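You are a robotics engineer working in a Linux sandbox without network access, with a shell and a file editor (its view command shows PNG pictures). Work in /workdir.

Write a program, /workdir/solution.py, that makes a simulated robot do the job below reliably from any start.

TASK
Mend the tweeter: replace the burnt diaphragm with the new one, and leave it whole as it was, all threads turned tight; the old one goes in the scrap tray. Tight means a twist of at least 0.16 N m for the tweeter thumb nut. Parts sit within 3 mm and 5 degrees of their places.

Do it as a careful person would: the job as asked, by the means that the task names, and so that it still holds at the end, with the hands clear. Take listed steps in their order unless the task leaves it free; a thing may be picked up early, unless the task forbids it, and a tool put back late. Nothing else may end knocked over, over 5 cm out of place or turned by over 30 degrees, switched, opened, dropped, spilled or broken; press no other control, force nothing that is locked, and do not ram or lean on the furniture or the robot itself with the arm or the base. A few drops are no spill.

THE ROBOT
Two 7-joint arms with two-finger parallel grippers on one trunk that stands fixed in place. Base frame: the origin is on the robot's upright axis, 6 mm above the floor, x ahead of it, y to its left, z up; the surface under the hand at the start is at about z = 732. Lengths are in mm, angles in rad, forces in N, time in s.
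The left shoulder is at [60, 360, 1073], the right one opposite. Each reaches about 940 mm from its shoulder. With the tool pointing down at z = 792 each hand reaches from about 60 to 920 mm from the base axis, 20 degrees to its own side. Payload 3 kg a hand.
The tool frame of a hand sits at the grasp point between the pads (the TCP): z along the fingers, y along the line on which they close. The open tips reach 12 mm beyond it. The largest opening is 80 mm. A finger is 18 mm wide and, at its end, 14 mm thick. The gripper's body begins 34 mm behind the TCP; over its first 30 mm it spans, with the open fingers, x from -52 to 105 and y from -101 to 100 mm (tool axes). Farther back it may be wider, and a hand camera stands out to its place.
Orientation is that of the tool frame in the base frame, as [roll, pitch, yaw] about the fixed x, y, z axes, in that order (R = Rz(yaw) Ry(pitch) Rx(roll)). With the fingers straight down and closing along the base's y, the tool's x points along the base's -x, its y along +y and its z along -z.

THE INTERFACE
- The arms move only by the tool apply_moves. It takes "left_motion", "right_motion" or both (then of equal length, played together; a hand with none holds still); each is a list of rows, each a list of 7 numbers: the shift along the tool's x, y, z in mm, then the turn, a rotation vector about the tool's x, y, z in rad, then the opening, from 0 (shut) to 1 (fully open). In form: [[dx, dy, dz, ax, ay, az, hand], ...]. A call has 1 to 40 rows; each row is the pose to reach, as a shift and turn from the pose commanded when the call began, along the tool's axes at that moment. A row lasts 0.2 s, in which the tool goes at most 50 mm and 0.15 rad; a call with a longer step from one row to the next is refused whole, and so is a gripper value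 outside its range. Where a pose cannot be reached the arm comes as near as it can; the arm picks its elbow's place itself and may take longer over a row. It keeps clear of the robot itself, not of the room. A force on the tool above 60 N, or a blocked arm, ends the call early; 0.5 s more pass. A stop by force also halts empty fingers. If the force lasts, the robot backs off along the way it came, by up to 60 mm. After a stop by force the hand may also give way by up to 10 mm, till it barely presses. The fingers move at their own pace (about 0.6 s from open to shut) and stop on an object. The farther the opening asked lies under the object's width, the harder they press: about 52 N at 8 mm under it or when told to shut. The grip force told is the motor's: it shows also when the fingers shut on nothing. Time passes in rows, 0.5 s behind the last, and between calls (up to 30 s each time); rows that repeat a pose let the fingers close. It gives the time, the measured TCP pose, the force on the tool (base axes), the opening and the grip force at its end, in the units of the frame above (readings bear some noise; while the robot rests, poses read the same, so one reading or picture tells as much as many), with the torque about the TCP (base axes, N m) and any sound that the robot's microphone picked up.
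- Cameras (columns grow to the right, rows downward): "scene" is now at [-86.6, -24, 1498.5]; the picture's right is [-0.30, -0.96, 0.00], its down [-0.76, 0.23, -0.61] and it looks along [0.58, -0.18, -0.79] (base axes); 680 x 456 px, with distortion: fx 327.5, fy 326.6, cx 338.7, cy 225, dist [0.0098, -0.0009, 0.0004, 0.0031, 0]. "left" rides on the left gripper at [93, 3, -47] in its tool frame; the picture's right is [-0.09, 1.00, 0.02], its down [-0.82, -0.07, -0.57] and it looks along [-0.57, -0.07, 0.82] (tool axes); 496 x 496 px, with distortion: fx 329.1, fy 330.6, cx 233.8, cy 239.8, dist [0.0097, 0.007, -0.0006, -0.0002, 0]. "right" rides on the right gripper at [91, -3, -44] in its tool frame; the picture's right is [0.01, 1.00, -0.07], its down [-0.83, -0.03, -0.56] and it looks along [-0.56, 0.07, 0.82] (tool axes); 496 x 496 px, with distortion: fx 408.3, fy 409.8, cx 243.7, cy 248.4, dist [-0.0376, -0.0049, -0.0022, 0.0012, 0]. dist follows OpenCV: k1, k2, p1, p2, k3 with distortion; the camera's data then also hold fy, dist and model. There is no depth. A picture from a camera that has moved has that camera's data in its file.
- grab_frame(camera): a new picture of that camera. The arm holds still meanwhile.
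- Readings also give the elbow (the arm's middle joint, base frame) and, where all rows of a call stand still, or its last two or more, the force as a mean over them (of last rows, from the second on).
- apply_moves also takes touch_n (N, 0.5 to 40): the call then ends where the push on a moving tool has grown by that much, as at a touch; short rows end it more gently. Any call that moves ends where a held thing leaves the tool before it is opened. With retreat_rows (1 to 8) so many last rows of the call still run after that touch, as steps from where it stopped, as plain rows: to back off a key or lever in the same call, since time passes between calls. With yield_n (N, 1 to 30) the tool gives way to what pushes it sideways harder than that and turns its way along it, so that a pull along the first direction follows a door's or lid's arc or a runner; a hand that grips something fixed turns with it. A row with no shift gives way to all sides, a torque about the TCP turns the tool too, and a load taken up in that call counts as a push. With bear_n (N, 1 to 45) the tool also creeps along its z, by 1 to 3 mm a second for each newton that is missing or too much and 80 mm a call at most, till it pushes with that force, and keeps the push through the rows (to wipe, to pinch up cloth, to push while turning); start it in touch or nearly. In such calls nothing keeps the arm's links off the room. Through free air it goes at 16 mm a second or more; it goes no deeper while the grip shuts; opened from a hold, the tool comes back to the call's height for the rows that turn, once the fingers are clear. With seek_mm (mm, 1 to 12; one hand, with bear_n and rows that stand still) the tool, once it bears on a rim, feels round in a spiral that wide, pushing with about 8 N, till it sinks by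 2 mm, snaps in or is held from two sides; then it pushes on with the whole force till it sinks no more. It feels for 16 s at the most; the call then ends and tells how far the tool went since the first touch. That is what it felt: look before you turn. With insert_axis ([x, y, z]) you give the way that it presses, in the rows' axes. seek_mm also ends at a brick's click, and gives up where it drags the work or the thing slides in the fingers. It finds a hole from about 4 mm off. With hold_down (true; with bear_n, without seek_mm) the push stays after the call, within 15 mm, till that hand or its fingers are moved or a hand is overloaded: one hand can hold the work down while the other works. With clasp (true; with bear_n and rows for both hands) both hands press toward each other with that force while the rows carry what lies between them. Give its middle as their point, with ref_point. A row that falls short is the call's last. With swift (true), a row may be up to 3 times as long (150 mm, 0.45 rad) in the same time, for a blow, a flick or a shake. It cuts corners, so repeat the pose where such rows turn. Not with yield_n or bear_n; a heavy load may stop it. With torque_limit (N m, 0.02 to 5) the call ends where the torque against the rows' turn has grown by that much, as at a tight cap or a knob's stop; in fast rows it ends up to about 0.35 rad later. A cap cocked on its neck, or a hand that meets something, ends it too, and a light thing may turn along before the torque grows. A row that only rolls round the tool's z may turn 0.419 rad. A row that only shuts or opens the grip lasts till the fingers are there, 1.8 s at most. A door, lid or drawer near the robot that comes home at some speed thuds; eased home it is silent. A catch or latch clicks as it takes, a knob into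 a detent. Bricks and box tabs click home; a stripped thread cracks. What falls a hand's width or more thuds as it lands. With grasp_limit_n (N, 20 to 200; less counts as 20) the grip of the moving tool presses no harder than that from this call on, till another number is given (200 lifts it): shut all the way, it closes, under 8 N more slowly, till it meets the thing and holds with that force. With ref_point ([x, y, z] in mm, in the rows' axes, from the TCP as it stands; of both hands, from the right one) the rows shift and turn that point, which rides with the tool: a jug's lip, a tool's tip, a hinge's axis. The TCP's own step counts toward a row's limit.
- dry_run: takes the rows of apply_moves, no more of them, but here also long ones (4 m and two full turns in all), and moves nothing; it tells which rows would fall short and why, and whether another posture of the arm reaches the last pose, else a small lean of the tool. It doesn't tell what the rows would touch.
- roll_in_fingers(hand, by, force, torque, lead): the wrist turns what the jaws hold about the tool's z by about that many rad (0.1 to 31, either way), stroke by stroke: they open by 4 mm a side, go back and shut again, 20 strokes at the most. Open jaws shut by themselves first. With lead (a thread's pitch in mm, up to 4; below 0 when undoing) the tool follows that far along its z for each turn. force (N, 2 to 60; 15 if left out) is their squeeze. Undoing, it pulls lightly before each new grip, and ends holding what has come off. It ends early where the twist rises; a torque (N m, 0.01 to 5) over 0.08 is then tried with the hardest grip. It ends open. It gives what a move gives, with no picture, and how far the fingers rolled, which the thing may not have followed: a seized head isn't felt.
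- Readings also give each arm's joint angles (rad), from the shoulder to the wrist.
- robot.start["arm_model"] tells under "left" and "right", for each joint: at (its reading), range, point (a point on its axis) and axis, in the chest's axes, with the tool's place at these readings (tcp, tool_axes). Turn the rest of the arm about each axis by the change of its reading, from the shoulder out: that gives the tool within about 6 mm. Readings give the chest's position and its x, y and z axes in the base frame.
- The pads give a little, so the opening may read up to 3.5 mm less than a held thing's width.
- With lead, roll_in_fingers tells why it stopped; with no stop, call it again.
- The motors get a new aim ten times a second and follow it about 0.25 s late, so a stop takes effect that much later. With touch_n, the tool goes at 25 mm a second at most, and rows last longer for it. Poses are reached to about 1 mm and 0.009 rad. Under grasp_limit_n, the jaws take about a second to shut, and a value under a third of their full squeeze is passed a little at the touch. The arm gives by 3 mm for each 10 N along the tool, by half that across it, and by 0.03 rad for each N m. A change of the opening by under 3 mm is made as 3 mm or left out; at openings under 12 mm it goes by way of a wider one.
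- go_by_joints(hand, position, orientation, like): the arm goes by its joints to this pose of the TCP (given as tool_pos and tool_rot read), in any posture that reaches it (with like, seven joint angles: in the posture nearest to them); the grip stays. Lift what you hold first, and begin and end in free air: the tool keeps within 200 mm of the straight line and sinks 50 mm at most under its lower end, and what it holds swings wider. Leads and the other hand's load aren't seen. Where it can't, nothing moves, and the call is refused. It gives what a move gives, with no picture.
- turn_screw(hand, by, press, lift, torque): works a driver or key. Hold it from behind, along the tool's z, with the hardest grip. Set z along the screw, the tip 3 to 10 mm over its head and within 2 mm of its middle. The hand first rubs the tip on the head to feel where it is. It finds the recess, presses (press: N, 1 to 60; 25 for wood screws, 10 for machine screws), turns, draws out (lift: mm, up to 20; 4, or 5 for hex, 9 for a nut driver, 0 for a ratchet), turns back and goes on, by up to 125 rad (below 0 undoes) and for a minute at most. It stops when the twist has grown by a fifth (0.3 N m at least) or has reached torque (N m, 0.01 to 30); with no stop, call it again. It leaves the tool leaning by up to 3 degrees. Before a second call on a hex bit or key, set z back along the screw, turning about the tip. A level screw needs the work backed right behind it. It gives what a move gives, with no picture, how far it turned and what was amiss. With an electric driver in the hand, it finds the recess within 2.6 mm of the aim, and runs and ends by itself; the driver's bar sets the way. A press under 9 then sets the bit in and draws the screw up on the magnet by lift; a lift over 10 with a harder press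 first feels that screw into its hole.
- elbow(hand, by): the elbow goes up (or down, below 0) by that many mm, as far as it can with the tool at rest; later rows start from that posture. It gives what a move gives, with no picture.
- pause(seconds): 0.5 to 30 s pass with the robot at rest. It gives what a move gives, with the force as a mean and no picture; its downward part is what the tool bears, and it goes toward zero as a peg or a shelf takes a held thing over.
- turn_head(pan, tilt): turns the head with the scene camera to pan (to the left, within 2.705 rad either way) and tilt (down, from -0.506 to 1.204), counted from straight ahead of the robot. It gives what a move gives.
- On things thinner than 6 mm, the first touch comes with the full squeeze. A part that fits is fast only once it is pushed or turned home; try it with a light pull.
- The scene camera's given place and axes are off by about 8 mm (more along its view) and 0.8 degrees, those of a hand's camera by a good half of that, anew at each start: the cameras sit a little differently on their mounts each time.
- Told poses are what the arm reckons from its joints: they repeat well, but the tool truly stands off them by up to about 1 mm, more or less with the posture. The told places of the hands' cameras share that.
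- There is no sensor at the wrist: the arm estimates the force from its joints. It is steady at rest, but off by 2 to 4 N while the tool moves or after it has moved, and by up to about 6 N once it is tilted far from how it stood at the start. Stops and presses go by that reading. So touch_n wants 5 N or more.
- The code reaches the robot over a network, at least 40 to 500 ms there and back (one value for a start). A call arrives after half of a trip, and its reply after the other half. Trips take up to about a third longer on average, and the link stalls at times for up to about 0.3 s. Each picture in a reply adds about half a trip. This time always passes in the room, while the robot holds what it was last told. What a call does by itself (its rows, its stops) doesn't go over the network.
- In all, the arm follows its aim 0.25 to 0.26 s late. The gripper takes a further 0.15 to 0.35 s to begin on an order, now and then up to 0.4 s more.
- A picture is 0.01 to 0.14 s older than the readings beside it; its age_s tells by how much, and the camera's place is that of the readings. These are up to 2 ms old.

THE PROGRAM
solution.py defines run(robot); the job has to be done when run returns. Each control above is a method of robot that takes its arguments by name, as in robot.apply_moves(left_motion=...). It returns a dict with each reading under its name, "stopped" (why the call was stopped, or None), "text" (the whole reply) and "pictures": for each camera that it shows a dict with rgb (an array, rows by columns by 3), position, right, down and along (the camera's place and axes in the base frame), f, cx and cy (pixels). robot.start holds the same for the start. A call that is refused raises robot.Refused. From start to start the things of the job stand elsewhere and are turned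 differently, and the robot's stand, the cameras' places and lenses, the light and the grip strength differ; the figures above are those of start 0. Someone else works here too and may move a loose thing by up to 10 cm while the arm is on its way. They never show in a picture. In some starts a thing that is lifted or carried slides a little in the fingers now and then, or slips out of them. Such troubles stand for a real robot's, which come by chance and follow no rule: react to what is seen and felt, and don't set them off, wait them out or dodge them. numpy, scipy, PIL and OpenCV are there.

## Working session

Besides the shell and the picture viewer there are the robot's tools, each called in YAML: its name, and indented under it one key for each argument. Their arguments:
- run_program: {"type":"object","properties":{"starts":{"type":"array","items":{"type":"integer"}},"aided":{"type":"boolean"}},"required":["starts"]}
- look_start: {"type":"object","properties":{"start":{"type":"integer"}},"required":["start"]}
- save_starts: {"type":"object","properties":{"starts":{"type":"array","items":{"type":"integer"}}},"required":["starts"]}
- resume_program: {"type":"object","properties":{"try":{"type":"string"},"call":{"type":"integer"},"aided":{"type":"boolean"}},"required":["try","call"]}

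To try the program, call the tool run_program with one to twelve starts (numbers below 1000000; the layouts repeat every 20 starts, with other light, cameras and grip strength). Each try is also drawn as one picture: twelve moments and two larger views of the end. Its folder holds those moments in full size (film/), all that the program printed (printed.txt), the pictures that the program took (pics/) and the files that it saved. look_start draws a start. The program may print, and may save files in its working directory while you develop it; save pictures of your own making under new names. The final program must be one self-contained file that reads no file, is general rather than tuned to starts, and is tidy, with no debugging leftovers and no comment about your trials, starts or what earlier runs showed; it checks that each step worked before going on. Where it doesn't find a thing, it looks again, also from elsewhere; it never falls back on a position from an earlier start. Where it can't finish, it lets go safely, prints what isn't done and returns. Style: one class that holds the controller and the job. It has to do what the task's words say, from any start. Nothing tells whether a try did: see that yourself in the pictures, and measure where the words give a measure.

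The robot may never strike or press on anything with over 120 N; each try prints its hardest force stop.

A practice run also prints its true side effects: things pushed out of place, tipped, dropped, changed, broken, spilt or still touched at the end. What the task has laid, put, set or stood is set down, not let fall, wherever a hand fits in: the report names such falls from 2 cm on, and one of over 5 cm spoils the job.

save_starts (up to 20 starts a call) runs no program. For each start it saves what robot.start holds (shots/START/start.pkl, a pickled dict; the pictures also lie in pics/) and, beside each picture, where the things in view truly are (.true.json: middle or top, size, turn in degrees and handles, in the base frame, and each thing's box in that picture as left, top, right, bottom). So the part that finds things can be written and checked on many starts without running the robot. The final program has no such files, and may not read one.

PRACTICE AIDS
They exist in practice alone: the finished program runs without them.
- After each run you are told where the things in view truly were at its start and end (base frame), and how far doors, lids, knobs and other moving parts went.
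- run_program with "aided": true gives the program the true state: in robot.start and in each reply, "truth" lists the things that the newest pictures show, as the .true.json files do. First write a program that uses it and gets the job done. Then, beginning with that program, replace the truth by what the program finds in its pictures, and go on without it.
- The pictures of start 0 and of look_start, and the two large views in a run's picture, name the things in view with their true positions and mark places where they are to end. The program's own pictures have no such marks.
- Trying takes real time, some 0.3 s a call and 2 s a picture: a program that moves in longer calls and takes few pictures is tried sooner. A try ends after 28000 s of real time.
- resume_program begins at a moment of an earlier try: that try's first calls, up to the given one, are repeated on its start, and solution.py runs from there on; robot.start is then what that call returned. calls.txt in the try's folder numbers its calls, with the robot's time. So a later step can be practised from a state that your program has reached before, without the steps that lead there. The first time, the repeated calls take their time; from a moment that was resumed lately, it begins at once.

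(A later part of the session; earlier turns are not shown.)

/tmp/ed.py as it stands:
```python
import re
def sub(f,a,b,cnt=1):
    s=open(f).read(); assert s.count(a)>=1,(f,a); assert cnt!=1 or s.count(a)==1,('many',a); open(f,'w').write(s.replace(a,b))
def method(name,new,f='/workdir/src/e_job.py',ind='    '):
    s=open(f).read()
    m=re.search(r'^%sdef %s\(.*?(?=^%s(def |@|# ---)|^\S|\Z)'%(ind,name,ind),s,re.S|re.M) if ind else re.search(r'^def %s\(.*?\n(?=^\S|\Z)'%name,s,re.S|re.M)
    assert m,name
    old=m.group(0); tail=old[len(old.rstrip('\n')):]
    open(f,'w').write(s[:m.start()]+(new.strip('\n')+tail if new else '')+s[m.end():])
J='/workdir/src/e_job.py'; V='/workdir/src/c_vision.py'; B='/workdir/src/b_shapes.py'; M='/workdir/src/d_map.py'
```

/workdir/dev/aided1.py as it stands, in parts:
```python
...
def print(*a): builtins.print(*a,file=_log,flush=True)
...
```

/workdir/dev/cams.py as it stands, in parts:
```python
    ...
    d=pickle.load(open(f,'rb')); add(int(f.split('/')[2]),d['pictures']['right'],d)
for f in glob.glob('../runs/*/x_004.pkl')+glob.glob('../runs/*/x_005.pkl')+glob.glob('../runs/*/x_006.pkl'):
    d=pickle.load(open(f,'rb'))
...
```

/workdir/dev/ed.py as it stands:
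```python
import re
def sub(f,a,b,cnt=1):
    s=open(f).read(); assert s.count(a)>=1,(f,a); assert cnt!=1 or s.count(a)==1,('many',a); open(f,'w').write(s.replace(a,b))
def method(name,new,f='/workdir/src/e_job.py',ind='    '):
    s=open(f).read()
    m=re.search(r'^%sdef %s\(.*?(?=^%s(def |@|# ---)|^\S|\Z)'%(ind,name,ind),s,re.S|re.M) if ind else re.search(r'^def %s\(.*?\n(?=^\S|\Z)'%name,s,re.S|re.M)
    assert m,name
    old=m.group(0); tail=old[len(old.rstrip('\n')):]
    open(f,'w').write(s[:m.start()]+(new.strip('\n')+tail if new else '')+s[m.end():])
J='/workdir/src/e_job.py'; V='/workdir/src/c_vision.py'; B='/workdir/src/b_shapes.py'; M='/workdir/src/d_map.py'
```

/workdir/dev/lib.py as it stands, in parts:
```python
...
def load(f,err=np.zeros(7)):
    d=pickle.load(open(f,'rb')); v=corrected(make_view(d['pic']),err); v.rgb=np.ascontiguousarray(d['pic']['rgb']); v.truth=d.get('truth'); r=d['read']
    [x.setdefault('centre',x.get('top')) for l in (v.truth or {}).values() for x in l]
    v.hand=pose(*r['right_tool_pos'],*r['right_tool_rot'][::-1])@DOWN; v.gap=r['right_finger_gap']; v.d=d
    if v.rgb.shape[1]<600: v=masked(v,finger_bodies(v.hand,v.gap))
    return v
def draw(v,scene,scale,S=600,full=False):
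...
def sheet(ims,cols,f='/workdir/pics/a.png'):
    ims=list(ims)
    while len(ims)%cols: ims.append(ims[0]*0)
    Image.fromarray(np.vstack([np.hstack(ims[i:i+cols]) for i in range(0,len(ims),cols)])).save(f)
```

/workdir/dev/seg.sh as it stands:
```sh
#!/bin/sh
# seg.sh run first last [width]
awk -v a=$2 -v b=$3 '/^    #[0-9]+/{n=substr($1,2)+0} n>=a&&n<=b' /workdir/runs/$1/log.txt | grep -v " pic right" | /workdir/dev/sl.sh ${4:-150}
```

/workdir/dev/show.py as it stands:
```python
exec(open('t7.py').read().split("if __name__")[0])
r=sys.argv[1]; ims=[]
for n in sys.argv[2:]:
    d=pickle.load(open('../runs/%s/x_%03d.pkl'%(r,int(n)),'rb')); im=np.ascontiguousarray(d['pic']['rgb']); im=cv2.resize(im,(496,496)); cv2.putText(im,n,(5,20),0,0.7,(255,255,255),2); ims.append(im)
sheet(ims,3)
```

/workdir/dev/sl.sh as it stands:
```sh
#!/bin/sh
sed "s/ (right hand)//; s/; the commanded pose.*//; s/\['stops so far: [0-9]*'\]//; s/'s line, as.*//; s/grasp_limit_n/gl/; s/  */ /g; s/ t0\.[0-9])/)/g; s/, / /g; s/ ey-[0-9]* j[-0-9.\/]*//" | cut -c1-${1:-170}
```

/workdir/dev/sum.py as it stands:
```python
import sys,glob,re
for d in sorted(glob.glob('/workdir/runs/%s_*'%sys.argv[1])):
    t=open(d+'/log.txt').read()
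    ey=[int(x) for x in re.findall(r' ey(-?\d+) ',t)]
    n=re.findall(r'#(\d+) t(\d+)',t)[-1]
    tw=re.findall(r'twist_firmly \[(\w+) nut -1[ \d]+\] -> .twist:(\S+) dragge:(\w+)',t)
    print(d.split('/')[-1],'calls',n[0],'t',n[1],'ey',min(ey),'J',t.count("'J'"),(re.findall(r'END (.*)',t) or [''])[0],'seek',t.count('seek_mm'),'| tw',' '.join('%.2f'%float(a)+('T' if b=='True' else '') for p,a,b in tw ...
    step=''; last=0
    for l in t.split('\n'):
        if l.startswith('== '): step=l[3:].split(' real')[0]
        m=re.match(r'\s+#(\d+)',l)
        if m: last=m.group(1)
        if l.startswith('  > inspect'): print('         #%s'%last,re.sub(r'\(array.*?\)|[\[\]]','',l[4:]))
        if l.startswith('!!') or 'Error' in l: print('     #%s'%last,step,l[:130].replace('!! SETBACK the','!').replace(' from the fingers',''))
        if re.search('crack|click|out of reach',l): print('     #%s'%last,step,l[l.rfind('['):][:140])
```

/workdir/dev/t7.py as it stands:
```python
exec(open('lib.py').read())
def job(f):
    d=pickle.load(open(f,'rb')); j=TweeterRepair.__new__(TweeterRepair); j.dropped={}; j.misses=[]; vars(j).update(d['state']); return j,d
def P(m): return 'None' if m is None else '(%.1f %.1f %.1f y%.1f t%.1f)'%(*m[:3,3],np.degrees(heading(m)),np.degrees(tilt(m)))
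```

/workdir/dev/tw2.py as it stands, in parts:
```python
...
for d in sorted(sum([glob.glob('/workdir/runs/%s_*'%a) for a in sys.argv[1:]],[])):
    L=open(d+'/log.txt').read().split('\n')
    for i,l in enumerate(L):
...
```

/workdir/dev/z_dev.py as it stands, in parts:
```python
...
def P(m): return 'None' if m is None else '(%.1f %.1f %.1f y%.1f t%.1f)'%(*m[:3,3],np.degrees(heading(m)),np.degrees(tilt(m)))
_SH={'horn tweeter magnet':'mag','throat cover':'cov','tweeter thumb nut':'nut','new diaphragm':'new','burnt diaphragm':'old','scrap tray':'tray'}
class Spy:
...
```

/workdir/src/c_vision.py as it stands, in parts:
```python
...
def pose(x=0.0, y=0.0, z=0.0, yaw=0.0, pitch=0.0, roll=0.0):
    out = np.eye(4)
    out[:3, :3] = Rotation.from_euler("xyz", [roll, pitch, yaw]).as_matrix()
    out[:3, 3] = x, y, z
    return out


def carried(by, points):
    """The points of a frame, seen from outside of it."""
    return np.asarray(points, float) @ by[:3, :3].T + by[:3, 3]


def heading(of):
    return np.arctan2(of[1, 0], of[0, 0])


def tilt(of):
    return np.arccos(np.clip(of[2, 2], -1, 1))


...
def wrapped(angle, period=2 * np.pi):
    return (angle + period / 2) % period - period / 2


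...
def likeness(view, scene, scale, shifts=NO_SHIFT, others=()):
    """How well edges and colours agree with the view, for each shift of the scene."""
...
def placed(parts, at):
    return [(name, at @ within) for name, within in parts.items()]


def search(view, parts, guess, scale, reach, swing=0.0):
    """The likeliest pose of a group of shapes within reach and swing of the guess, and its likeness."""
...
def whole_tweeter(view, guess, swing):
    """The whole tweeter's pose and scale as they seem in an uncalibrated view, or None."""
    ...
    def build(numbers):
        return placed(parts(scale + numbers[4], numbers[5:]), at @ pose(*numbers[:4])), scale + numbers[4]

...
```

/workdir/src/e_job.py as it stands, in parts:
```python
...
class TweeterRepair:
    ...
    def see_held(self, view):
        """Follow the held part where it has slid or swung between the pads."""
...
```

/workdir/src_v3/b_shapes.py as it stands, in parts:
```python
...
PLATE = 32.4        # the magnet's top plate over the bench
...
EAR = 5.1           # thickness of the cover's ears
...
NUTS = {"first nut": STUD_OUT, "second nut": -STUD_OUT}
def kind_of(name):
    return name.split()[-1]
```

```bash
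cd /workdir/dev; python sum.py 025 | cut -c1-210 | awk '!/out of reach/ || (n++%8==0)'
```

```text
025_start100 calls 656 t 1310 ey -361 J 15 real 1893 cpu 116 seek 0 | tw 0.09 0.05 0.07 0.10 0.35 0.50 0.55 0.13 0.25 0.22 0.07 -0.01 0.41 0.51 0.65
     #379 reach [second nut] ! second nut slipped
         #390 inspect second nut -> True , '(422.8 86.1 737.4 y166.7 t76.2)')
     #404 hunt [second nut] ! second nut slipped
         #415 inspect second nut -> True , '(421.5 83.2 737.5 y166.7 t77.6)')
         #449 inspect second nut -> True , '(412.5 64.4 738.5 y118.2 t77.6)')
         #488 inspect second nut -> True , '(438.6 -6.3 731.8 y0.0 t0.2)')
     #496 reach [second nut] ! second nut is no longer where it was
         #515 inspect second nut -> True , '(387.9 -43.3 731.4 y-59.6 t0.6)')
025_start101 calls 569 t 1020 ey -358 J 10 real 1604 cpu 106 seek 0 | tw -0.01 0.03 0.05 0.05 0.13 0.07 -0.04 0.35 0.60 0.43 0.09 -0.03 -0.02 0.20 0.36 0.31 0.47
025_start102 calls 216 t 278 ey -367 J 34 real 299 cpu 55 seek 0 | tw 
     #31 survey [] ! tweeter was not found
     #62 survey [] ! tweeter was not found
     #93 survey [] ! tweeter was not found
     #124 survey [] ! tweeter was not found
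     #155 survey [] ! tweeter was not found
     #186 survey [] ! tweeter was not found
     #217 survey [] ! tweeter was not found
025_start104 calls 452 t 849 ey -386 J 7 real 1244 cpu 82 seek 0 | tw 0.17 -0.07 0.10 0.31 0.42 0.54 0.07 -0.03 0.03 0.24 0.32 0.35
025_start105 calls 574 t 1228 ey -373 J 8 real 1842 cpu 114 seek 0 | tw 0.02 0.04 0.02 0.42 0.52 0.40 -0.01 0.01 -0.02 -0.04 0.04 -0.01 0.29 0.39 0.40
     #208 reach [new diaphragm] ! new diaphragm is no longer where it was
         #227 inspect new diaphragm -> True , '(420.3 -255.7 744.2 y-60.3 t1.2)')
025_start111 calls 578 t 1032 ey -369 J 10 real 1490 cpu 109 seek 1 | tw -0.17 -0.00 0.15 0.06 -0.09 0.17 0.26 0.51 0.39 -0.09 -0.08 -0.04 0.02 0.19 0.04 0.40 0.22 0.47
     #193 reach [new diaphragm] ! new diaphragm is no longer where it was
         #214 inspect new diaphragm -> True , '(465.8 -335.8 748.3 y0.0 t0.6)')
025_start113 calls 618 t 1146 ey -361 J 10 real 1624 cpu 101 seek 0 | tw 0.48T 0.15T 0.36T 0.01 0.10 0.20 0.04 0.35 0.08 0.02 0.22T 0.00 0.00T 0.32T 0.41T 0.34T
     #211 reach [new diaphragm] ! magnet is no longer where it was
     #303 reach [first nut] ! fingers lost the first nut
     #325 reach [first nut 8 0.800] ! fingers lost the first nut
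025_start115 calls 498 t 992 ey -358 J 4 real 1534 cpu 93 seek 0 | tw 0.01 -0.00 -0.00 0.24 0.33 0.49 0.01 0.22 -0.00 -0.05 -0.02 -0.04 0.29 0.20 0.31
025_start117 calls 827 t 1355 ey -378 J 12 real 1807 cpu 140 seek 2 | tw 0.10 0.07 0.01 -0.01 -0.01 0.36T 0.29T 0.30T 0.02 0.05 -0.06 0.04 0.06 0.26T 0.40T 0.42T
     #415 reach [second nut] ! second nut slipped
         #428 inspect second nut -> True , '(748.1 -254.3 762.1 y-59.8 t178.7)')
     #434 hunt [second nut] ! second nut is no longer where it was
         #456 inspect second nut -> True , '(747.7 -253.1 763.7 y59.6 t179.2)')
     #471 park [] ! second nut slipped
         #483 inspect second nut -> True , '(693.3 -273.7 739.5 y46.3 t78.0)')
     #489 hunt [second nut] ! second nut is no longer where it was
         #512 inspect second nut -> True , '(692.5 -273.4 741.8 y46.0 t78.3)')
         #545 inspect second nut -> True , '(565.6 -167.8 740.8 y93.3 t77.2)')
     #557 reach [second nut] ! second nut slipped
         #573 inspect second nut -> True , '(564.0 -158.4 744.2 y94.7 t89.6)')
         #610 inspect second nut -> True , '(573.7 -168.4 740.4 y40.2 t78.3)')
         #645 inspect second nut -> True , '(568.0 -168.5 735.5 y119.1 t0.8)')
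025_start84 calls 504 t 920 ey -385 J 8 real 1330 cpu 92 seek 0 | tw 0.01 -0.01 0.01 0.45 0.43T 0.47T -0.00 0.07 0.07 0.01 -0.01 0.37 0.54T 0.36T
025_start87 calls 592 t 1062 ey -359 J 4 real 1702 cpu 106 seek 0 | tw 0.28 -0.11 0.06 -0.12 -0.13 0.20 0.18 0.03T -0.00T 0.14T 0.44 0.34T 0.29T -0.01 0.16 0.03 0.09 0.11 0.27 0.07 0.29 0.23T 0.45T 0.36T
025_start99 calls 488 t 831 ey -338 J 18 real 892 cpu 67 seek 1 | tw 
     #187 reach [new diaphragm] ! new diaphragm is no longer where it was
         #208 inspect new diaphragm -> True , '(705.8 -26.9 740.3 y-60.1 t0.5)')
     #284 reach [first nut 8 0.800] ! first nut is not in its place
         #294 inspect first nut -> True , '(738.3 180.2 745.7 y-35.5 t76.8)')
     #296 hunt [first nut] ['right hand out of reach, approached as far as the arm can: row 3 (row 3: the arm is stretched; short by 7.0 mm and 0.087 rad)']
     #306 hunt [first nut] ! fingers did not get hold of the first nut
     #325 hunt [first nut] ['right hand out of reach, approached as far as the arm can: row 2 (row 2: the arm is stretched; short by 24.0 mm and 0.035 rad)']
         #333 inspect first nut -> True , '(738.7 180.0 745.5 y-35.8 t78.1)')
     #338 hunt [first nut] ['right hand out of reach, approached as far as the arm can: row 1 (row 1: the arm is stretched; short by 17.0 mm and 0.07 rad)']
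     #343 hunt [first nut] ! fingers did not get hold of the first nut
     #362 hunt [first nut] ['right hand out of reach, approached as far as the arm can: row 2 (row 2: the arm is stretched; short by 5.0 mm and 0.122 rad)']
         #364 inspect first nut -> True , '(738.7 179.8 745.8 y-35.5 t77.7)')
     #372 hunt [first nut] ['right hand out of reach, approached as far as the arm can: row 1 (row 1: the arm is stretched; short by 4.0 mm and 0.105 rad)']
     #379 hunt [first nut] ! fingers did not get hold of the first nut
     #399 hunt [first nut] ['right hand out of reach, approached as far as the arm can: row 4 (row 4: the arm is stretched; short by 6.0 mm and 0.122 rad)']
         #404 inspect first nut -> True , '(739.0 180.2 745.1 y-36.1 t77.9)')
     #412 hunt [first nut] ['right hand out of reach, approached as far as the arm can: row 2 (row 2: the arm is stretched; short by 3.0 mm and 0.017 rad)']
     #414 hunt [first nut] ! fingers did not get hold of the first nut
         #435 inspect first nut -> True , '(738.8 179.9 745.9 y-35.9 t78.1)')
     #437 hunt [first nut] ['right hand out of reach, approached as far as the arm can: row 2 (row 2: the arm is stretched; short by 5.0 mm and 0.14 rad)']
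     #448 hunt [first nut] ['right hand out of reach, approached as far as the arm can: row 4 (row 4: the arm is stretched; short by 4.0 mm and 0.035 rad)']
     #450 hunt [first nut] ! fingers did not get hold of the first nut
         #476 inspect first nut -> True , '(738.6 180.0 746.1 y-36.2 t78.3)')
     #479 hunt [first nut] ['right hand out of reach, approached as far as the arm can: row 1 (row 1: the arm is stretched; short by 12.0 mm and 0.087 rad)']
     #486 hunt [first nut] ! fingers did not get hold of the first nut
```

```bash
cd /workdir/dev && ./seg.sh 025_start102 1 30 150; python show.py 025_start102 2 4 6 8 11 13
```

```text
 #1 t3 0 (371.5 -312.1 1047.4 y0.0) F [-0.5 0.8 2.0] Mz -0.01 g 80.1 0.0 
 #2 pic scene
== survey [] real 2
 #3 t4 4 (479.6 -251.6 1074.7 y0.0 t14.5) F [-3.0 0.1 0.8] Mz -0.03 g 80.1 0.0 
 TRUE old[421 -80 778 y-41 t0]
 #5 t6 4 (480.5 -123.6 1074.9 y0.0 t14.4) F [-2.3 -0.1 0.8] Mz 0.09 g 80.1 0.1 
 #7 t8 4 (479.4 27.8 1075.9 y0.0 t14.4) F [-1.5 -1.7 -1.6] Mz -0.03 g 80.1 0.1 
 #9 t9 0 {'J': 1} (479.7 27.6 1075.7 y0.0 t14.4) F [-1.0 -0.9 -0.9] Mz -0.1 g 80.1 0.0 
 #10 t11 5 (392.7 -52.8 1021.6 y-0.1 t4.2) F [-0.1 1.4 -0.2] Mz -0.02 g 80.1 0.1 
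 #11 t12 2 (357.9 -84.2 1000.0 y-0.1) F [0.5 2.0 -0.9] Mz -0.05 g 80.1 0.0 
 > calibrate [] -> False ('None' '1.1000 735.0' '[0. 0. 0. 0. 0. 0. 0.]')
 #13 t15 1 (354.0 -79.4 1001.4 y0.0) F [-1.0 0.0 -0.4] Mz 0.05 g 80.1 0.1 
 > calibrate [] -> False ('None' '1.1000 735.0' '[0. 0. 0. 0. 0. 0. 0.]')
 #15 t18 5 (447.0 -147.0 1029.3 y33.4 t5.5) F [-1.4 1.0 -0.8] Mz -0.09 g 80.1 0.1 
 #16 t20 5 (540.6 -213.5 1058.1 y66.5 t10.7) F [-1.7 0.5 -0.8] Mz -0.04 g 80.1 0.2 
 #17 t21 3 (596.4 -253.7 1074.3 y86.0 t14.1) F [-2.7 1.9 -0.5] Mz 0.13 g 80.1 0.0 
 #19 t23 4 (595.7 -122.1 1074.5 y86.0 t14.4) F [-2.1 -1.8 -1.9] Mz -0.02 g 80.1 0.0 
 #21 t25 0 {'J': 1} (596.1 -121.9 1074.2 y86.0 t14.1) F [-2.1 0.0 -2.8] Mz -0.11 g 80.1 0.0 
 #22 t26 4 (596.0 27.2 1074.8 y86.0 t14.4) F [0.1 1.8 0.7] Mz 0.04 g 80.1 0.0 
 #24 t28 0 {'J': 1} (595.6 27.3 1074.9 y86.1 t14.3) F [-2.4 -0.9 -1.2] Mz -0.11 g 80.1 0.0 
 #25 t30 5 (503.2 -11.0 1046.3 y52.6 t8.9) F [-1.1 -1.6 -1.6] Mz 0.03 g 80.1 0.0 
 #26 t31 0 {'J': 1} (503.3 -11.0 1046.7 y52.8 t9.1) F [-1.5 0.1 -2.0] Mz -0.01 g 80.1 0.1 
 #27 t33 5 (410.6 -49.3 1017.3 y19.7 t3.3) F [0.5 0.1 -0.9] Mz 0.11 g 80.1 0.0 
 #28 t34 3 (354.5 -72.0 999.8 y-0.0) F [0.6 -0.4 0.0] Mz 0.0 g 80.1 0.1 
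 > calibrate [] -> False ('None' '1.1000 735.0' '[0. 0. 0. 0. 0. 0. 0.]')
 #30 t37 1 (349.6 -72.0 1001.2 y0.2) F [0.1 0.3 -1.7] Mz 0.04 g 80.1 0.1 Traceback (most recent call last):
  File "/workdir/dev/show.py", line 4, in <module>
    d=pickle.load(open('../runs/%s/x_%03d.pkl'%(r,int(n)),'rb')); im=np.ascontiguousarray(d['pic']['rgb']); im=cv2.resize(im,(496,496)); cv2.putText(im,n,(5,20),0,0.7,(255,255,255),2); ims.append(im)
                  ~~~~^^^^^^^^^^^^^^^^^^^^^^^^^^^^^^^^^^^^^^^^^
FileNotFoundError: [Errno 2] No such file or directory: '../runs/025_start102/x_011.pkl'
```

```bash
cd /workdir/dev && python show.py 025_start102 2 6 12
```

```text
(no output)
```

View /workdir/pics/a.png

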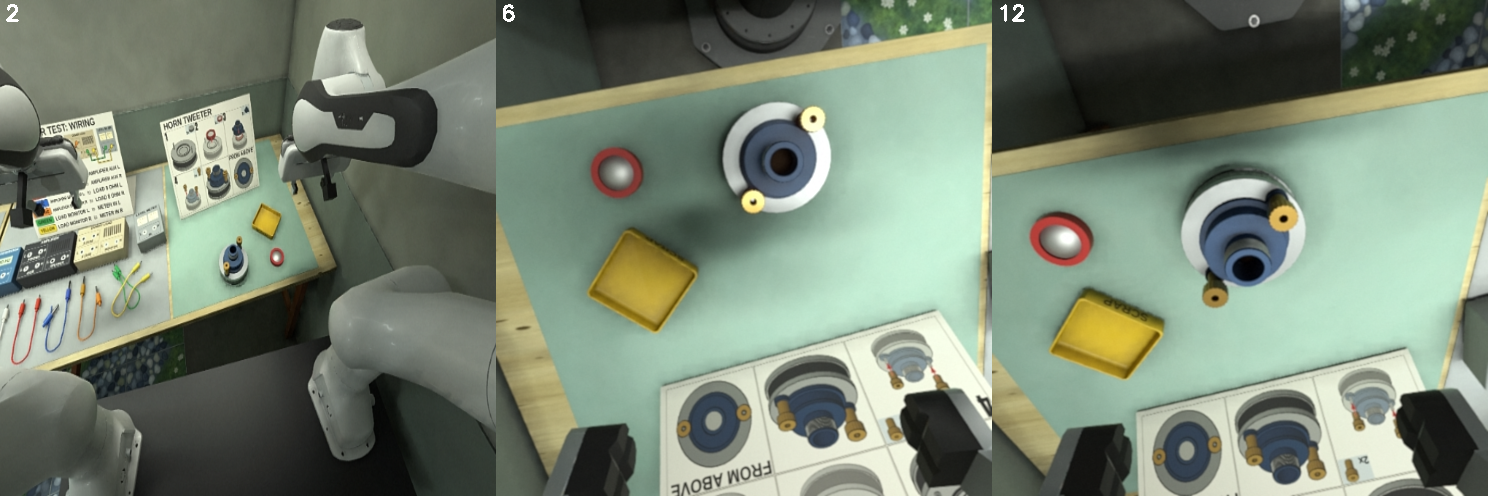

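```bash
cd /workdir/dev && cat > t12.py <<'E'
exec(open('t7.py').read())
import sys,time
_fit=fit
last={}
def fit(views,build,*a,**k):
    n,s=_fit(views,build,*a,**k); last['s']=s; last['scene']=build(n); return n,s
ims=[]
for n in (12,14,29):
    f='../runs/025_start102/x_%03d.pkl'%n
    j,d=job(f); v=load(f)
    g=pose(j.hand[0,3]+70,j.hand[1,3],735+PLATE*1.1)
    t=time.time(); r=whole_tweeter(v,g,np.pi/2)
    print(n,P(g),r and (P(r[0]),r[1]),last['s'],P(last['scene'][0][0][1]),last['scene'][1])
    print([ '%.2f:%.2f'%(s,search(v, dict.fromkeys(("magnet", "cover"), pose()), g, s, 27)[1]) for s in np.geomspace(0.8,1.6,21)])
    ims.append(draw(v,*last['scene'],S=450))
sheet(ims,3)
E
python t12.py
```

```text
12 (427.9 -84.2 770.6 y0.0 t0.0) None [0.77 0.35 0.5  0.24] (447.3 -83.1 770.6 y-64.6 t0.0) 0.8341915458182435
['0.80:0.49', '0.83:0.51', '0.86:0.50', '0.89:0.49', '0.92:0.47', '0.95:0.44', '0.98:0.44', '1.02:0.44', '1.06:0.42', '1.09:0.38', '1.13:0.36', '1.17:0.40', '1.21:0.48', '1.26:0.47', '1.30:0.39', '1.35:0.32', '1.39:0.31', '1.44:0.29', '1.49:0.25', '1.55:0.25', '1.60:0.25']
14 (424.0 -79.4 770.6 y0.0 t0.0) None [0.78 0.4  0.51 0.26] (447.8 -84.0 770.6 y-65.7 t0.0) 0.8339807532528979
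['0.80:0.48', '0.83:0.51', '0.86:0.50', '0.89:0.49', '0.92:0.46', '0.95:0.43', '0.98:0.44', '1.02:0.45', '1.06:0.42', '1.09:0.38', '1.13:0.35', '1.17:0.39', '1.21:0.48', '1.26:0.47', '1.30:0.39', '1.35:0.33', '1.39:0.32', '1.44:0.30', '1.49:0.25', '1.55:0.23', '1.60:0.25']
29 (424.5 -72.0 770.6 y0.0 t0.0) None [0.76 0.34 0.57 0.16] (447.5 -84.7 770.6 y-65.5 t0.0) 0.8317795586447468
['0.80:0.49', '0.83:0.51', '0.86:0.50', '0.89:0.49', '0.92:0.47', '0.95:0.44', '0.98:0.45', '1.02:0.45', '1.06:0.43', '1.09:0.38', '1.13:0.35', '1.17:0.38', '1.21:0.48', '1.26:0.47', '1.30:0.39', '1.35:0.33', '1.39:0.31', '1.44:0.29', '1.49:0.24', '1.55:0.24', '1.60:0.25']
```

View /workdir/pics/a.png

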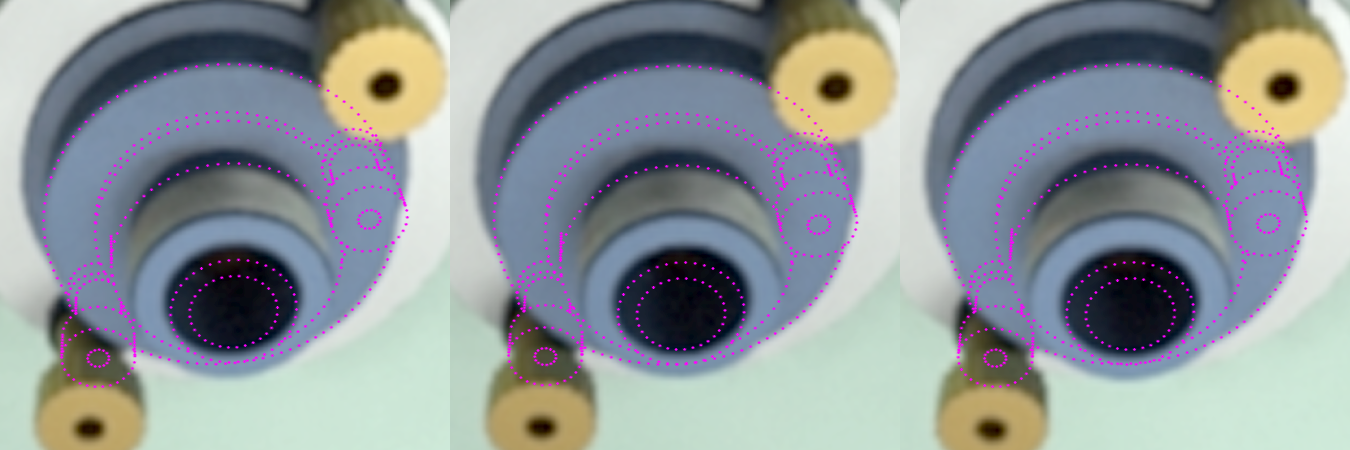

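```bash
cd /workdir/dev && python - <<'E'
exec(open('ed.py').read())
method('whole_tweeter','''
def whole_tweeter(view, guess, swing):
    """The whole tweeter's pose and scale as they seem in an uncalibrated view, or None."""
    def parts(scale, rises=(0, 0)):
        nuts = {nut: pose(x * scale, 0, EAR * scale + rise) for (nut, x), rise in zip(NUTS.items(), rises)}
        return {"magnet": pose(), "cover": pose(), **nuts}

    def refined(at, scale):
        at, _ = search(view, parts(scale), at, scale, 1.5, swing)
        numbers, shares = fit([view], lambda n: (placed(parts(scale + n[4], n[5:]), at @ pose(*n[:4])), scale + n[4]),
                              [3, 3, 0, 0.1, 0.05, 1, 1])
        return shares.mean(), at @ pose(*numbers[:4]), scale + numbers[4]

    scales = np.geomspace(0.84, 1.58, 25)
    places, merits = zip(*(search(view, {"magnet": pose(), "cover": pose()}, guess, scale, 27) for scale in scales))
    peaks = np.flatnonzero(merits == ndimage.maximum_filter1d(merits, 5))
    share, at, scale = max((refined(places[peak], scales[peak]) for peak in peaks), key=lambda trial: trial[0])
    return (at, scale) if share > 0.55 else None
''',V,'')
E
cat > t13.py <<'E'
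# whole_tweeter on all logged calibration pictures
exec(open('t7.py').read())
import re
from multiprocessing import Pool
_fit=fit; S=[]
def fit(*a,**k):
    n,s=_fit(*a,**k); S.append(s.mean()); return n,s
def one(d):
    t=open(d+'/log.txt').read()
    if 'survey' not in t: return ''
    t=t[:t.find('> calibrate')]
    ns=[int(x) for x in re.findall(r'#(\d+) pic right',t)][3:]
    out=[];at=None
    for n in ns:
        f=d+'/x_%03d.pkl'%n
        if not os.path.exists(f): return ''
        v=load(f); del S[:]
        m=v.truth['horn tweeter magnet'][0]
        r=whole_tweeter(v,pose(v.hand[0,3]+70,v.hand[1,3],735+PLATE*1.1) if at is None else at,np.pi/2 if at is None else 0.2)
        if not r: out.append('NONE'); break
        at=r[0]; s=sorted(S)[::-1]+[0]
        out.append('%.2f/%.2f/%.2f%s'%(r[1],s[0],s[1],' BAD'*int(abs(wrapped(heading(at)-np.radians(m['yaw']),np.pi))>0.05)))
    return d[-12:]+' '+' '.join(out)
ds={d.split('start')[1]:d for d in sorted(glob.glob('../runs/*')) if os.path.exists(d+'/log.txt') and '> calibrate' in open(d+'/log.txt').read()}
cv2.setNumThreads(1)
with Pool(8) as p:
    for r in p.map(one,list(ds.values())):
        if r: print(r)
E
nproc; time OMP_NUM_THREADS=1 OPENBLAS_NUM_THREADS=1 python t13.py
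```

```text
2
/010_start19 1.08/0.91/0.39 1.10/0.93/0.40 1.08/0.94/0.30 1.08/0.95/0.00 1.08/0.93/0.38 1.08/0.95/0.35
/010_start35 1.14/0.95/0.46 1.13/0.94/0.46 1.14/0.84/0.40 1.15/0.95/0.42 1.14/0.90/0.43 1.15/0.95/0.48
s/010_start4 1.24/0.89/0.44 1.33/0.93/0.48 1.28/0.79/0.50 1.28/0.92/0.49 1.29/0.87/0.45 1.32/0.93/0.46
/014_start60 1.08/0.96/0.45 1.05/0.90/0.52 1.06/0.96/0.40 1.07/0.96/0.25 1.06/0.93/0.46 1.05/0.96/0.44
/019_start61 0.99/0.92/0.44 0.97/0.95/0.00 0.99/0.94/0.39 0.99/0.95/0.52 0.99/0.94/0.36 0.98/0.96/0.00
/013_start63 1.03/0.94/0.47 1.07/0.97/0.43 1.04/0.92/0.51 1.03/0.94/0.00 1.05/0.94/0.46 1.05/0.98/0.38
/014_start64 1.23/0.96/0.52 1.30/0.95/0.46 1.26/0.90/0.48 1.27/0.94/0.50 1.27/0.93/0.41 1.30/0.94/0.42
/019_start65 1.07/0.90/0.44 1.11/0.92/0.40 1.08/0.94/0.38 1.09/0.94/0.53 1.09/0.93/0.45 1.10/0.96/0.41
/019_start66 1.21/0.95/0.50 1.27/0.97/0.47 1.23/0.94/0.43 1.23/0.96/0.43 1.24/0.93/0.40 1.26/0.97/0.41
/014_start68 1.17/0.94/0.48 1.24/0.95/0.46 1.21/0.93/0.45 1.20/0.96/0.51 1.21/0.94/0.39 1.23/0.97/0.49
/013_start62 1.20/0.97/0.50 1.27/0.98/0.40 1.23/0.94/0.46 1.21/0.93/0.55 1.23/0.97/0.43 1.24/0.93/0.46
/019_start67 1.05/0.96/0.48 1.10/0.97/0.38 1.06/0.97/0.00 1.06/0.96/0.23 1.07/0.97/0.42 1.08/0.97/0.47
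/013_start69 1.10/0.96/0.44 1.09/0.95/0.39 1.10/0.95/0.20 1.10/0.94/0.34 1.10/0.95/0.33 1.10/0.98/0.00
/013_start70 1.17/0.95/0.49 1.21/0.93/0.44 1.20/0.91/0.52 1.19/0.95/0.52 1.20/0.95/0.48 1.21/0.94/0.31
/014_start71 1.13/0.88/0.36 1.19/0.86/0.38 1.15/0.90/0.38 1.14/0.88/0.37 1.15/0.88/0.42 1.16/0.89/0.29
/013_start72 1.08/0.96/0.37 1.07/0.93/0.44 1.08/0.93/0.38 1.09/0.95/0.38 1.09/0.96/0.42 1.09/0.97/0.39
/019_start73 1.02/0.96/0.51 1.00/0.97/0.51 1.00/0.95/0.27 1.01/0.94/0.00 1.00/0.95/0.26 1.01/0.93/0.33
/013_start74 1.12/0.94/0.50 1.12/0.94/0.42 1.11/0.97/0.35 1.11/0.94/0.40 1.11/0.95/0.43 1.11/0.98/0.43
/013_start76 1.15/0.94/0.46 1.19/0.94/0.48 1.16/0.96/0.40 1.15/0.96/0.46 1.16/0.95/0.47 1.17/0.96/0.42
/013_start77 1.00/0.95/0.52 0.99/0.96/0.54 1.00/0.94/0.37 1.00/0.94/0.46 1.00/0.96/0.41 1.00/0.99/0.45
/019_start75 1.13/0.96/0.54 1.12/0.95/0.54 1.13/0.94/0.55 1.13/0.93/0.52 1.12/0.95/0.47 1.12/0.96/0.53
/019_start78 1.09/0.94/0.50 1.13/0.94/0.45 1.11/0.92/0.35 1.11/0.96/0.00 1.11/0.96/0.36 1.13/0.97/0.38
/019_start79 1.09/0.93/0.40 1.10/0.92/0.39 1.10/0.93/0.13 1.10/0.91/0.00 1.10/0.95/0.34 1.10/0.94/0.38
/023_start81 1.00/0.92/0.53 0.99/0.93/0.45 0.99/0.93/0.43 0.99/0.95/0.45 0.99/0.92/0.25 0.99/0.95/0.27
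/025_start84 1.29/0.95/0.47 1.39/0.93/0.41 1.35/0.69/0.27 1.35/0.89/0.32 1.36/0.89/0.35 1.41/0.95/0.36
/023_start85 1.03/0.91/0.41 1.05/0.92/0.33 1.04/0.92/0.17 1.03/0.92/0.00 1.03/0.92/0.38 1.03/0.94/0.35
/025_start87 1.03/0.96/0.46 1.04/0.95/0.41 1.03/0.95/0.00 1.03/0.94/0.00 1.03/0.92/0.43 1.03/0.97/0.39
/023_start88 1.13/0.97/0.50 1.17/0.95/0.47 1.14/0.90/0.36 1.13/0.96/0.41 1.15/0.95/0.43 1.15/0.98/0.42
/023_start90 1.16/0.95/0.46 1.19/0.96/0.42 1.16/0.95/0.38 1.16/0.96/0.46 1.16/0.93/0.44 1.17/0.95/0.00
/023_start93 0.99/0.96/0.52 0.95/0.97/0.45 0.97/0.94/0.00 0.98/0.96/0.53 0.96/0.96/0.00 0.95/0.98/0.27
/023_start95 1.15/0.96/0.50 1.15/0.92/0.49 1.15/0.95/0.49 1.15/0.95/0.47 1.16/0.96/0.43 1.16/0.97/0.54
/023_start96 1.18/0.96/0.48 1.21/0.93/0.50 1.21/0.95/0.50 1.21/0.95/0.64 1.22/0.93/0.48 1.23/0.97/0.53
/025_start99 1.13/0.91/0.45 1.18/0.91/0.45 1.17/0.90/0.49 1.17/0.93/0.50 1.18/0.93/0.50 1.19/0.91/0.52
025_start100 1.12/0.89/0.44 1.11/0.90/0.44 1.12/0.93/0.31 1.12/0.89/0.40 1.12/0.89/0.36 1.12/0.92/0.43
025_start101 1.01/0.91/0.42 1.01/0.93/0.40 1.00/0.92/0.39 1.01/0.92/0.51 1.01/0.92/0.35 1.01/0.94/0.28
025_start102 1.23/0.95/0.45
025_start104 1.27/0.94/0.52 1.37/0.96/0.48 1.32/0.87/0.51 1.31/0.90/0.44 1.33/0.92/0.39 1.37/0.81/0.42
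025_start105 1.07/0.96/0.51 1.11/0.96/0.50 1.09/0.96/0.48 1.08/0.95/0.00 1.09/0.96/0.23 1.11/0.96/0.56
025_start111 1.15/0.94/0.44 1.22/0.94/0.41 1.18/0.92/0.45 1.17/0.94/0.45 1.19/0.94/0.44 1.20/0.95/0.41
025_start113 1.06/0.96/0.49 1.07/0.95/0.39 1.09/0.93/0.39 1.09/0.95/0.39 1.09/0.94/0.31 1.09/0.95/0.36
025_start115 1.12/0.96/0.40 1.10/0.94/0.39 1.11/0.95/0.35 1.11/0.92/0.38 1.11/0.94/0.36 1.10/0.95/0.39
025_start117 1.02/0.91/0.51 1.01/0.94/0.49 1.02/0.95/0.49 1.02/0.94/0.55 1.02/0.94/0.40 1.02/0.95/0.49
real	4m50.038s
user	8m44.993s
sys	0m45.599s
```

```bash
cd /workdir/dev && ./seg.sh 025_start99 262 286 170
```

```text
 #262 t514 1 (503.0 117.0 900.8 y87.5) F [-0.4 1.8 -0.1] Mz -0.13 g 35.6 0.0 
 #263 t516 5 (503.5 116.7 805.4 y87.5) F [1.7 0.1 -0.9] Mz -0.12 g 35.6 0.0 
 > see_loose [first nut] -> (503.5 117.0 740.6 y87.3) 
 #265 t520 13 {'touch_n': 8} (503.9 116.8 771.2 y87.0) F [2.3 0.1 0.2] Mz -0.03 g 35.6 0.0 
 #266 t522 2 {'gl': 40} (503.9 116.8 771.3 y87.0) F [2.1 0.1 0.4] Mz -0.03 g 20.5 32.5 
 #268 t524 7 (504.1 116.9 788.2 y87.0) F [2.2 -0.4 -1.0] Mz -0.13 g 20.5 33.1 
 TRUE nut[504 117 757 y163 t0] [584 -168 740 y-91 t0]
 #269 t526 5 (503.9 116.9 876.6 y87.0) F [0.8 2.1 -2.4] Mz -0.13 g 20.5 32.9 
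 TRUE nut[504 117 846 y163 t0] [584 -168 740 y-91 t0]
 > lift [first nut] -> None {name:first nut gap:20.500 scale:1.070 pose:(-0.1 0.4 -30.0 y0.3)}
 #270 t528 5 (633.5 111.5 875.8 y99.0) F [-0.6 1.9 -0.7] Mz -0.08 g 20.3 32.6 
 TRUE nut[634 112 842 y174 t0] [584 -168 740 y-91 t0]
 #271 t529 2 (685.2 108.9 875.4 y104.1) F [0.4 -0.5 -0.8] Mz -0.15 g 20.3 32.5 
 TRUE nut[685 109 839 y179 t0] [584 -168 740 y-91 t0]
 TRUE nut[686 110 840 y179 t0] [584 -168 740 y-91 t0]
 > see_held [] -> None {name:first nut gap:20.500 scale:1.070 pose:(7.4 0.2 -42.7 y0.3 t8.6)}
 > tw (662.5 70.4 775.6 y58.1) 0.84 cov(0.7 0.2 0.0)0.86
 #273 t530 1 (689.7 95.4 876.5 y104.2) F [1.5 2.2 0.1] Mz -0.05 g 20.3 33.0 
 TRUE nut[690 96 840 y179 t0] [584 -168 740 y-91 t0]
 > see_held [] -> None {name:first nut gap:20.500 scale:1.070 pose:(7.7 -0.1 -43.7 y0.3 t9.1)}
 > tw (662.7 70.1 775.6 y58.1) 0.86 cov(0.6 0.2 0.0)0.84
 #275 t532 2 (689.4 93.8 877.4 y103.8 t8.8) F [-0.6 1.4 -1.5] Mz -0.11 g 20.3 32.8 
 TRUE nut[689 97 840 y179 t9] [584 -168 740 y-91 t0]
 #276 t533 2 (690.0 93.4 851.3 y103.7 t9.3) F [0.2 -0.6 -0.1] Mz -0.12 g 20.3 33.6 
 TRUE nut[689 97 814 y179 t9] [584 -168 740 y-91 t0]
 > see_held [] -> None {name:first nut gap:20.500 scale:1.070 pose:(8.4 -0.1 -43.9 y0.3 t8.8)}
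 > tw (662.7 70.3 775.6 y58.0) 0.71 cov(0.6 0.5 0.0)0.74
 #278 t536 4 {'touch_n': 8} (688.8 92.8 841.5 y104.2 t8.8) F [-0.4 -0.4 0.2] Mz -0.09 g 20.3 33.1 
 TRUE nut[688 96 804 y180 t9] [584 -168 740 y-91 t0]
 #279 t540 35 {'touch_n': 8} (689.4 92.9 835.3 y104.2 t8.8) F [0.8 0.1 -1.0] Mz -0.12 g 20.3 33.2 stopped in row 18 TOUCH's li ["stopped in row 18: the force on the tool 
 TRUE nut[689 96 797 y180 t9] [584 -168 740 y-91 t0]
 > feel_down [6] -> 12.052 
 #280 t557 3 {'bear_n': 8 'seek_mm': 3.5} (688.7 91.0 835.1 y100.0 t9.1) F [3.9 5.9 6.9] Mz -0.22 g 20.0 32.9 ['the right tool went since the first touch: [-1.0 -2.1 0.0]
 TRUE cov[662 70 776 y-122 t0] new[663 70 776 y175 t0] nut[688 95 797 y175 t9] [584 -168 740 y-91 t0]
 #281 t560 2 (688.6 90.9 835.2 y100.0 t9.1) F [-0.5 -1.0 0.4] Mz -0.17 g 29.1 0.2 
 TRUE nut[731 168 734 y-179 t78] [584 -168 740 y-91 t0]
== reach [first nut 8 0.800] real 703
 #282 t561 4 (687.1 88.5 895.3 y99.9 t8.6) F [1.3 0.6 -0.5] Mz -0.17 g 29.1 0.1 
 #283 t562 2 (685.9 106.9 901.0 y104.0) F [0.8 0.0 -0.9] Mz -0.09 g 29.1 0.1 
 > tw (662.5 70.2 775.6 y58.5) 0.91 cov(-0.6 0.1 0.0)0.86 fir(-0.0 -0.0 11.7)0.15
!! SETBACK the first nut is not in its place
== screw_on [first nut] real 706
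== put_on [first nut] real 706
== take [first nut] real 706
== reach [first nut] real 706
== hunt [first nut] real 706
 #285 t565 5 (672.2 93.7 918.0 y66.3) F [0.7 0.3 -1.9] Mz -0.12 g 79.6 0.0 
 #286 t567 5 (658.4 79.0 935.2 y29.1) F [0.4 1.2 0.2] Mz -0.14 g 79.6 0.1 
```

```bash
cd /workdir/dev && python - <<'E'
exec(open('ed.py').read())
sub(V,"if share > 0.55 else None","if share > 0.6 else None")
E
cat > t14.py <<'E'
exec(open('t7.py').read())
ims=[]
for n,hp in ((267,pose(0,0,-30)),(272,pose(0,0,-36)),(272,None)):
    f='../runs/025_start99/x_%03d.pkl'%n
    j,d=job(f); v=load(f,j.lens)
    if hp is None: j.see_held(v); hp=j.held.pose
    print(P(hp),likeness(v,[('first nut',j.hand@hp)],1.07))
    ims.append(draw(v,[('first nut',j.hand@hp)],1.07,S=450))
sheet(ims,3)
E
python t14.py
```

```text
(0.0 0.0 -30.0 y0.0 t0.0) [0.49]
(0.0 0.0 -36.0 y0.0 t0.0) [0.46]
(7.4 0.2 -42.7 y0.3 t8.6) [0.71]
```

View /workdir/pics/a.png

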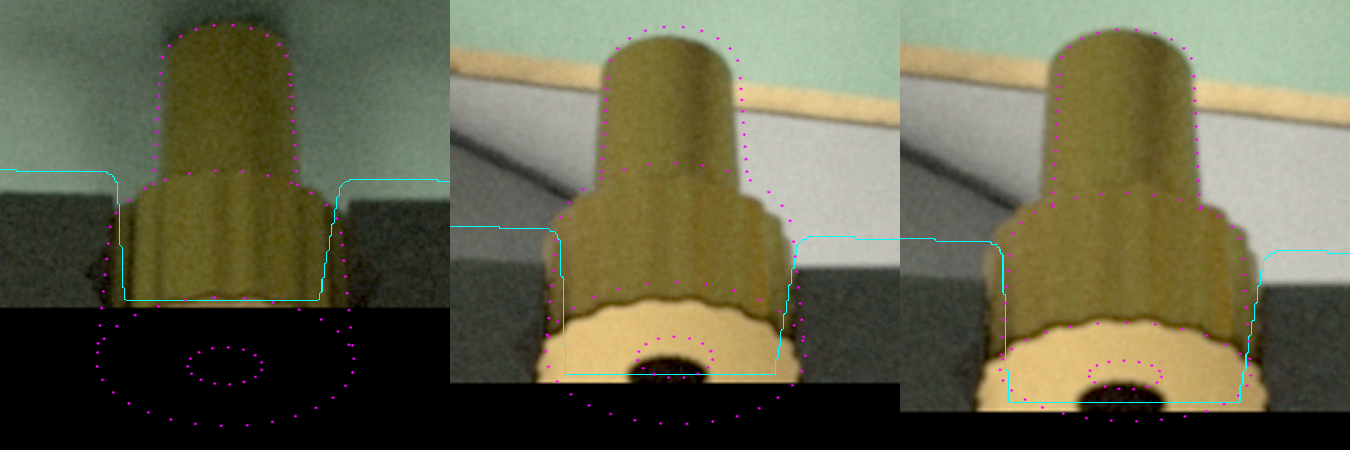

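```bash
cd /workdir/dev && grep -h "seek_mm" ../runs/*/log.txt | sed 's/.*the right tool went since the first touch: //' | cut -c1-220 | sort | awk 'NR%2==0' | head -24; cat > t15.py <<'E'
exec(open('t7.py').read())
import re
TN={'nut':'tweeter thumb nut','cover':'throat cover','old diaphragm':'burnt diaphragm','new diaphragm':'new diaphragm'}
out=[]
for d in sorted(glob.glob('../runs/*')):
    if not os.path.exists(d+'/log.txt') or int(d.split('/')[-1][:3])<12: continue
    t=open(d+'/log.txt').read()
    for n in re.findall(r'#(\d+) pic right\n  > see_held',t):
        f=d+'/x_%03d.pkl'%int(n)
        if not os.path.exists(f): continue
        j,D=job(f); h=j.held
        if not h: continue
        k=kind_of(h.name); T=D['truth'].get(TN.get(k) or TN[h.name])
        if not T: continue
        x=min(T,key=lambda x:norm(np.array(x['centre'])-j.hand[:3,3]))
        mid={'nut':13.65,'cover':20.9,'diaphragm':7.3}[k]*j.scale
        tr=carried(inv(j.hand),x['centre']); be=carried(h.pose,[0,0,mid])
        out.append((f,h.name,tr,x.get('tilt',0),be,np.degrees(tilt(j.hand@h.pose)),mid))
pickle.dump(out,open('held.pkl','wb'))
print(len(out))
for f,n,tr,tt,be,bt,_ in out:
    if norm(tr-be)>3 or abs(tt-bt)>4: print(f[8:-4],n,(tr-be).round(1),tt,'%.0f'%bt)
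E
python t15.py
```

```text
[-1.0, -2.1, 0.0]']
[-5.5, 1.9, -0.4]']
[1.0, -2.2, -1.1]']
[1.5, -0.2, 0.1]']
591
013_start62/x_075 first nut [-1.  -1.8 -2.4] 0 0
013_start62/x_128 second nut [-0.4 -0.7 -3.3] 0 0
013_start62/x_150 cover [-0.5 -2.2 -2.4] 1 1
013_start62/x_175 old diaphragm [-0.6 -1.3 -3.2] 0 0
013_start62/x_202 new diaphragm [-0.7  0.  -3.2] 0 0
013_start62/x_250 first nut [ 0.3 -0.  -3.5] 0 0
013_start62/x_252 first nut [ 1.8  0.4 -3.6] 1 0
013_start62/x_379 second nut [-0.5 -0.1 -3.5] 0 0
013_start63/x_190 new diaphragm [-2.8  0.3  3.3] 3 0
013_start63/x_338 second nut [-2.9  0.7  3.1] 1 0
014_start61/x_126 second nut [ 0.2  0.7 -3.8] 1 0
014_start71/x_067 first nut [-0.2  0.6 -4.3] 0 0
019_start65/x_176 second nut [ 0.8 -0.1 -0.9] 72 68
019_start65/x_292 second nut [0.1 0.5 4.5] 69 50
019_start73/x_067 first nut [ 1.4  0.3 -4.1] 3 0
019_start78/x_186 old diaphragm [ 2.1 -0.1 -4.1] 157 23
019_start78/x_221 old diaphragm [ 0.3  0.2 -5. ] 179 0
019_start78/x_294 new diaphragm [ 0.5  0.2 -3.4] 0 0
020_start73/x_239 old diaphragm [-0.5  1.1 -4.5] 179 0
023_start90/x_073 first nut [ 0.   0.6 -6.1] 2 0
023_start90/x_130 second nut [-0.5  1.3 -4.2] 3 0
023_start90/x_132 second nut [-2.1  0.4 -3.4] 3 3
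023_start90/x_197 second nut [-0.6  0.8 -4.9] 61 60
023_start90/x_230 second nut [-0.1  0.4 -4.5] 75 75
023_start90/x_268 second nut [ 0.6  0.6 -4.5] 1 0
023_start90/x_291 cover [-0.4  0.3 -4. ] 0 0
023_start90/x_314 old diaphragm [ 0.7 -0.3 -4.9] 1 1
023_start90/x_347 new diaphragm [ 0.6  0.2 -4.5] 0 1
023_start90/x_374 new diaphragm [-0.2 -0.3 -3.4] 1 1
023_start90/x_377 new diaphragm [-1.   0.7 -5. ] 0 0
023_start90/x_398 cover [-1.1  0.4 -4.3] 1 1
023_start90/x_401 cover [-1.3  0.2 -4.4] 0 0
023_start90/x_423 first nut [ 1.5  0.2 -5.5] 0 0
023_start90/x_426 first nut [ 1.1  0.4 -5.4] 0 0
023_start90/x_559 second nut [ 1.3  0.8 -5.7] 0 0
023_start90/x_563 second nut [ 1.2  1.  -5.5] 0 0
023_start96/x_249 old diaphragm [-1.   0.6 -5.1] 13 15
023_start96/x_263 old diaphragm [-1.6 -0.6 -2.8] 13 13
023_start99/x_166 first nut [-10.8   0.3  -2.5] 38 23
023_start99/x_172 first nut [-28.7   0.6  13.5] 36 21
023_start99/x_181 first nut [-47.1  -0.    9.8] 39 41
023_start99/x_189 first nut [-46.1  -0.1   7.6] 38 42
025_start100/x_150 cover [ -0.1   0.1 -12.7] 0 0
025_start100/x_199 new diaphragm [ 0.4  0.2 -5.4] 0 0
025_start100/x_225 cover [ 1.1  0.1 -3.1] 0 0
025_start100/x_249 first nut [ 0.8  0.8 -3.7] 0 1
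025_start104/x_119 second nut [-3.   1.3  0.8] 2 0
025_start111/x_154 cover [ 0.9  0.6 -3.3] 1 0
025_start111/x_259 cover [-0.2  1.1 -3.3] 0 0
025_start111/x_283 first nut [ 1.2  0.2 -3.5] 0 0
025_start111/x_286 first nut [ 1.3  0.4 -3.1] 0 0
025_start111/x_433 second nut [ 1.1  0.4 -3.2] 1 0
025_start113/x_217 new diaphragm [-0.1  0.7 -3. ] 1 0
025_start113/x_242 cover [ 1.   0.9 -2.8] 0 0
025_start117/x_067 first nut [-1.2 -1.  -2.9] 1 0
025_start117/x_220 cover [ 1.2 -1.3 -3.1] 0 0
025_start117/x_223 cover [ 1.6 -1.5 -3. ] 0 0
025_start117/x_529 second nut [ 0.9 -0.1 -3.3] 60 60
025_start117/x_662 second nut [-1.5  0.8 -2.7] 1 0
025_start99/x_123 second nut [  0.3   0.1 -10.4] 1 0
025_start99/x_272 first nut [ 0.9 -1.5 -5.1] 0 0
025_start99/x_274 first nut [-9.  -0.6  6.6] 0 9
025_start99/x_277 first nut [-9.6  0.3  8.5] 9 0
```

```bash
cd /workdir/dev && cat > t16.py <<'E'
import glob,re,pickle,os,numpy as np
ds={d.split('start')[1]:d for d in sorted(glob.glob('../runs/*')) if os.path.exists(d+'/log.txt') and 'calibrate [] -> True' in open(d+'/log.txt').read()}
for s,d in ds.items():
    t=open(d+'/log.txt').read()
    m=re.search(r"calibrate \[\] -> True \('\((\S+) (\S+) (\S+) .*?' '(\S+) (\S+)' '\[(.*?)\]",t.replace("', '","' '"))
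    n=re.findall(r'#(\d+) pic',t[:m.start()])[-1]
    if not os.path.exists(d+'/x_%03d.pkl'%int(n)): continue
    T=pickle.load(open(d+'/x_%03d.pkl'%int(n),'rb'))['truth']; g=T['horn tweeter magnet'][0]; c=T['throat cover'][0]
    fd=re.findall(r'feel_down \[\S+\] -> (\S+)',t)
    print(s,'dxy %.1f %.1f dplate %.1f dbench %.1f k %.3f/%.2f'%(float(m[1])-g['centre'][0],float(m[2])-g['centre'][1],float(m[3])-c['foot_top_z'][0],float(m[5])-g['foot_top_z'][0],float(m[4]),g['size'][0]/100),'lens',' '.join('%.1f'%float(x) for x in m[6].split()),'| feel',' '.join('%.1f'%float(x) for x in fd[:3]))
E
python t16.py
```

```text
Traceback (most recent call last):
  File "/workdir/dev/t16.py", line 6, in <module>
    n=re.findall(r'#(\d+) pic',t[:m.start()])[-1]
                                  ^^^^^^^
AttributeError: 'NoneType' object has no attribute 'start'
```

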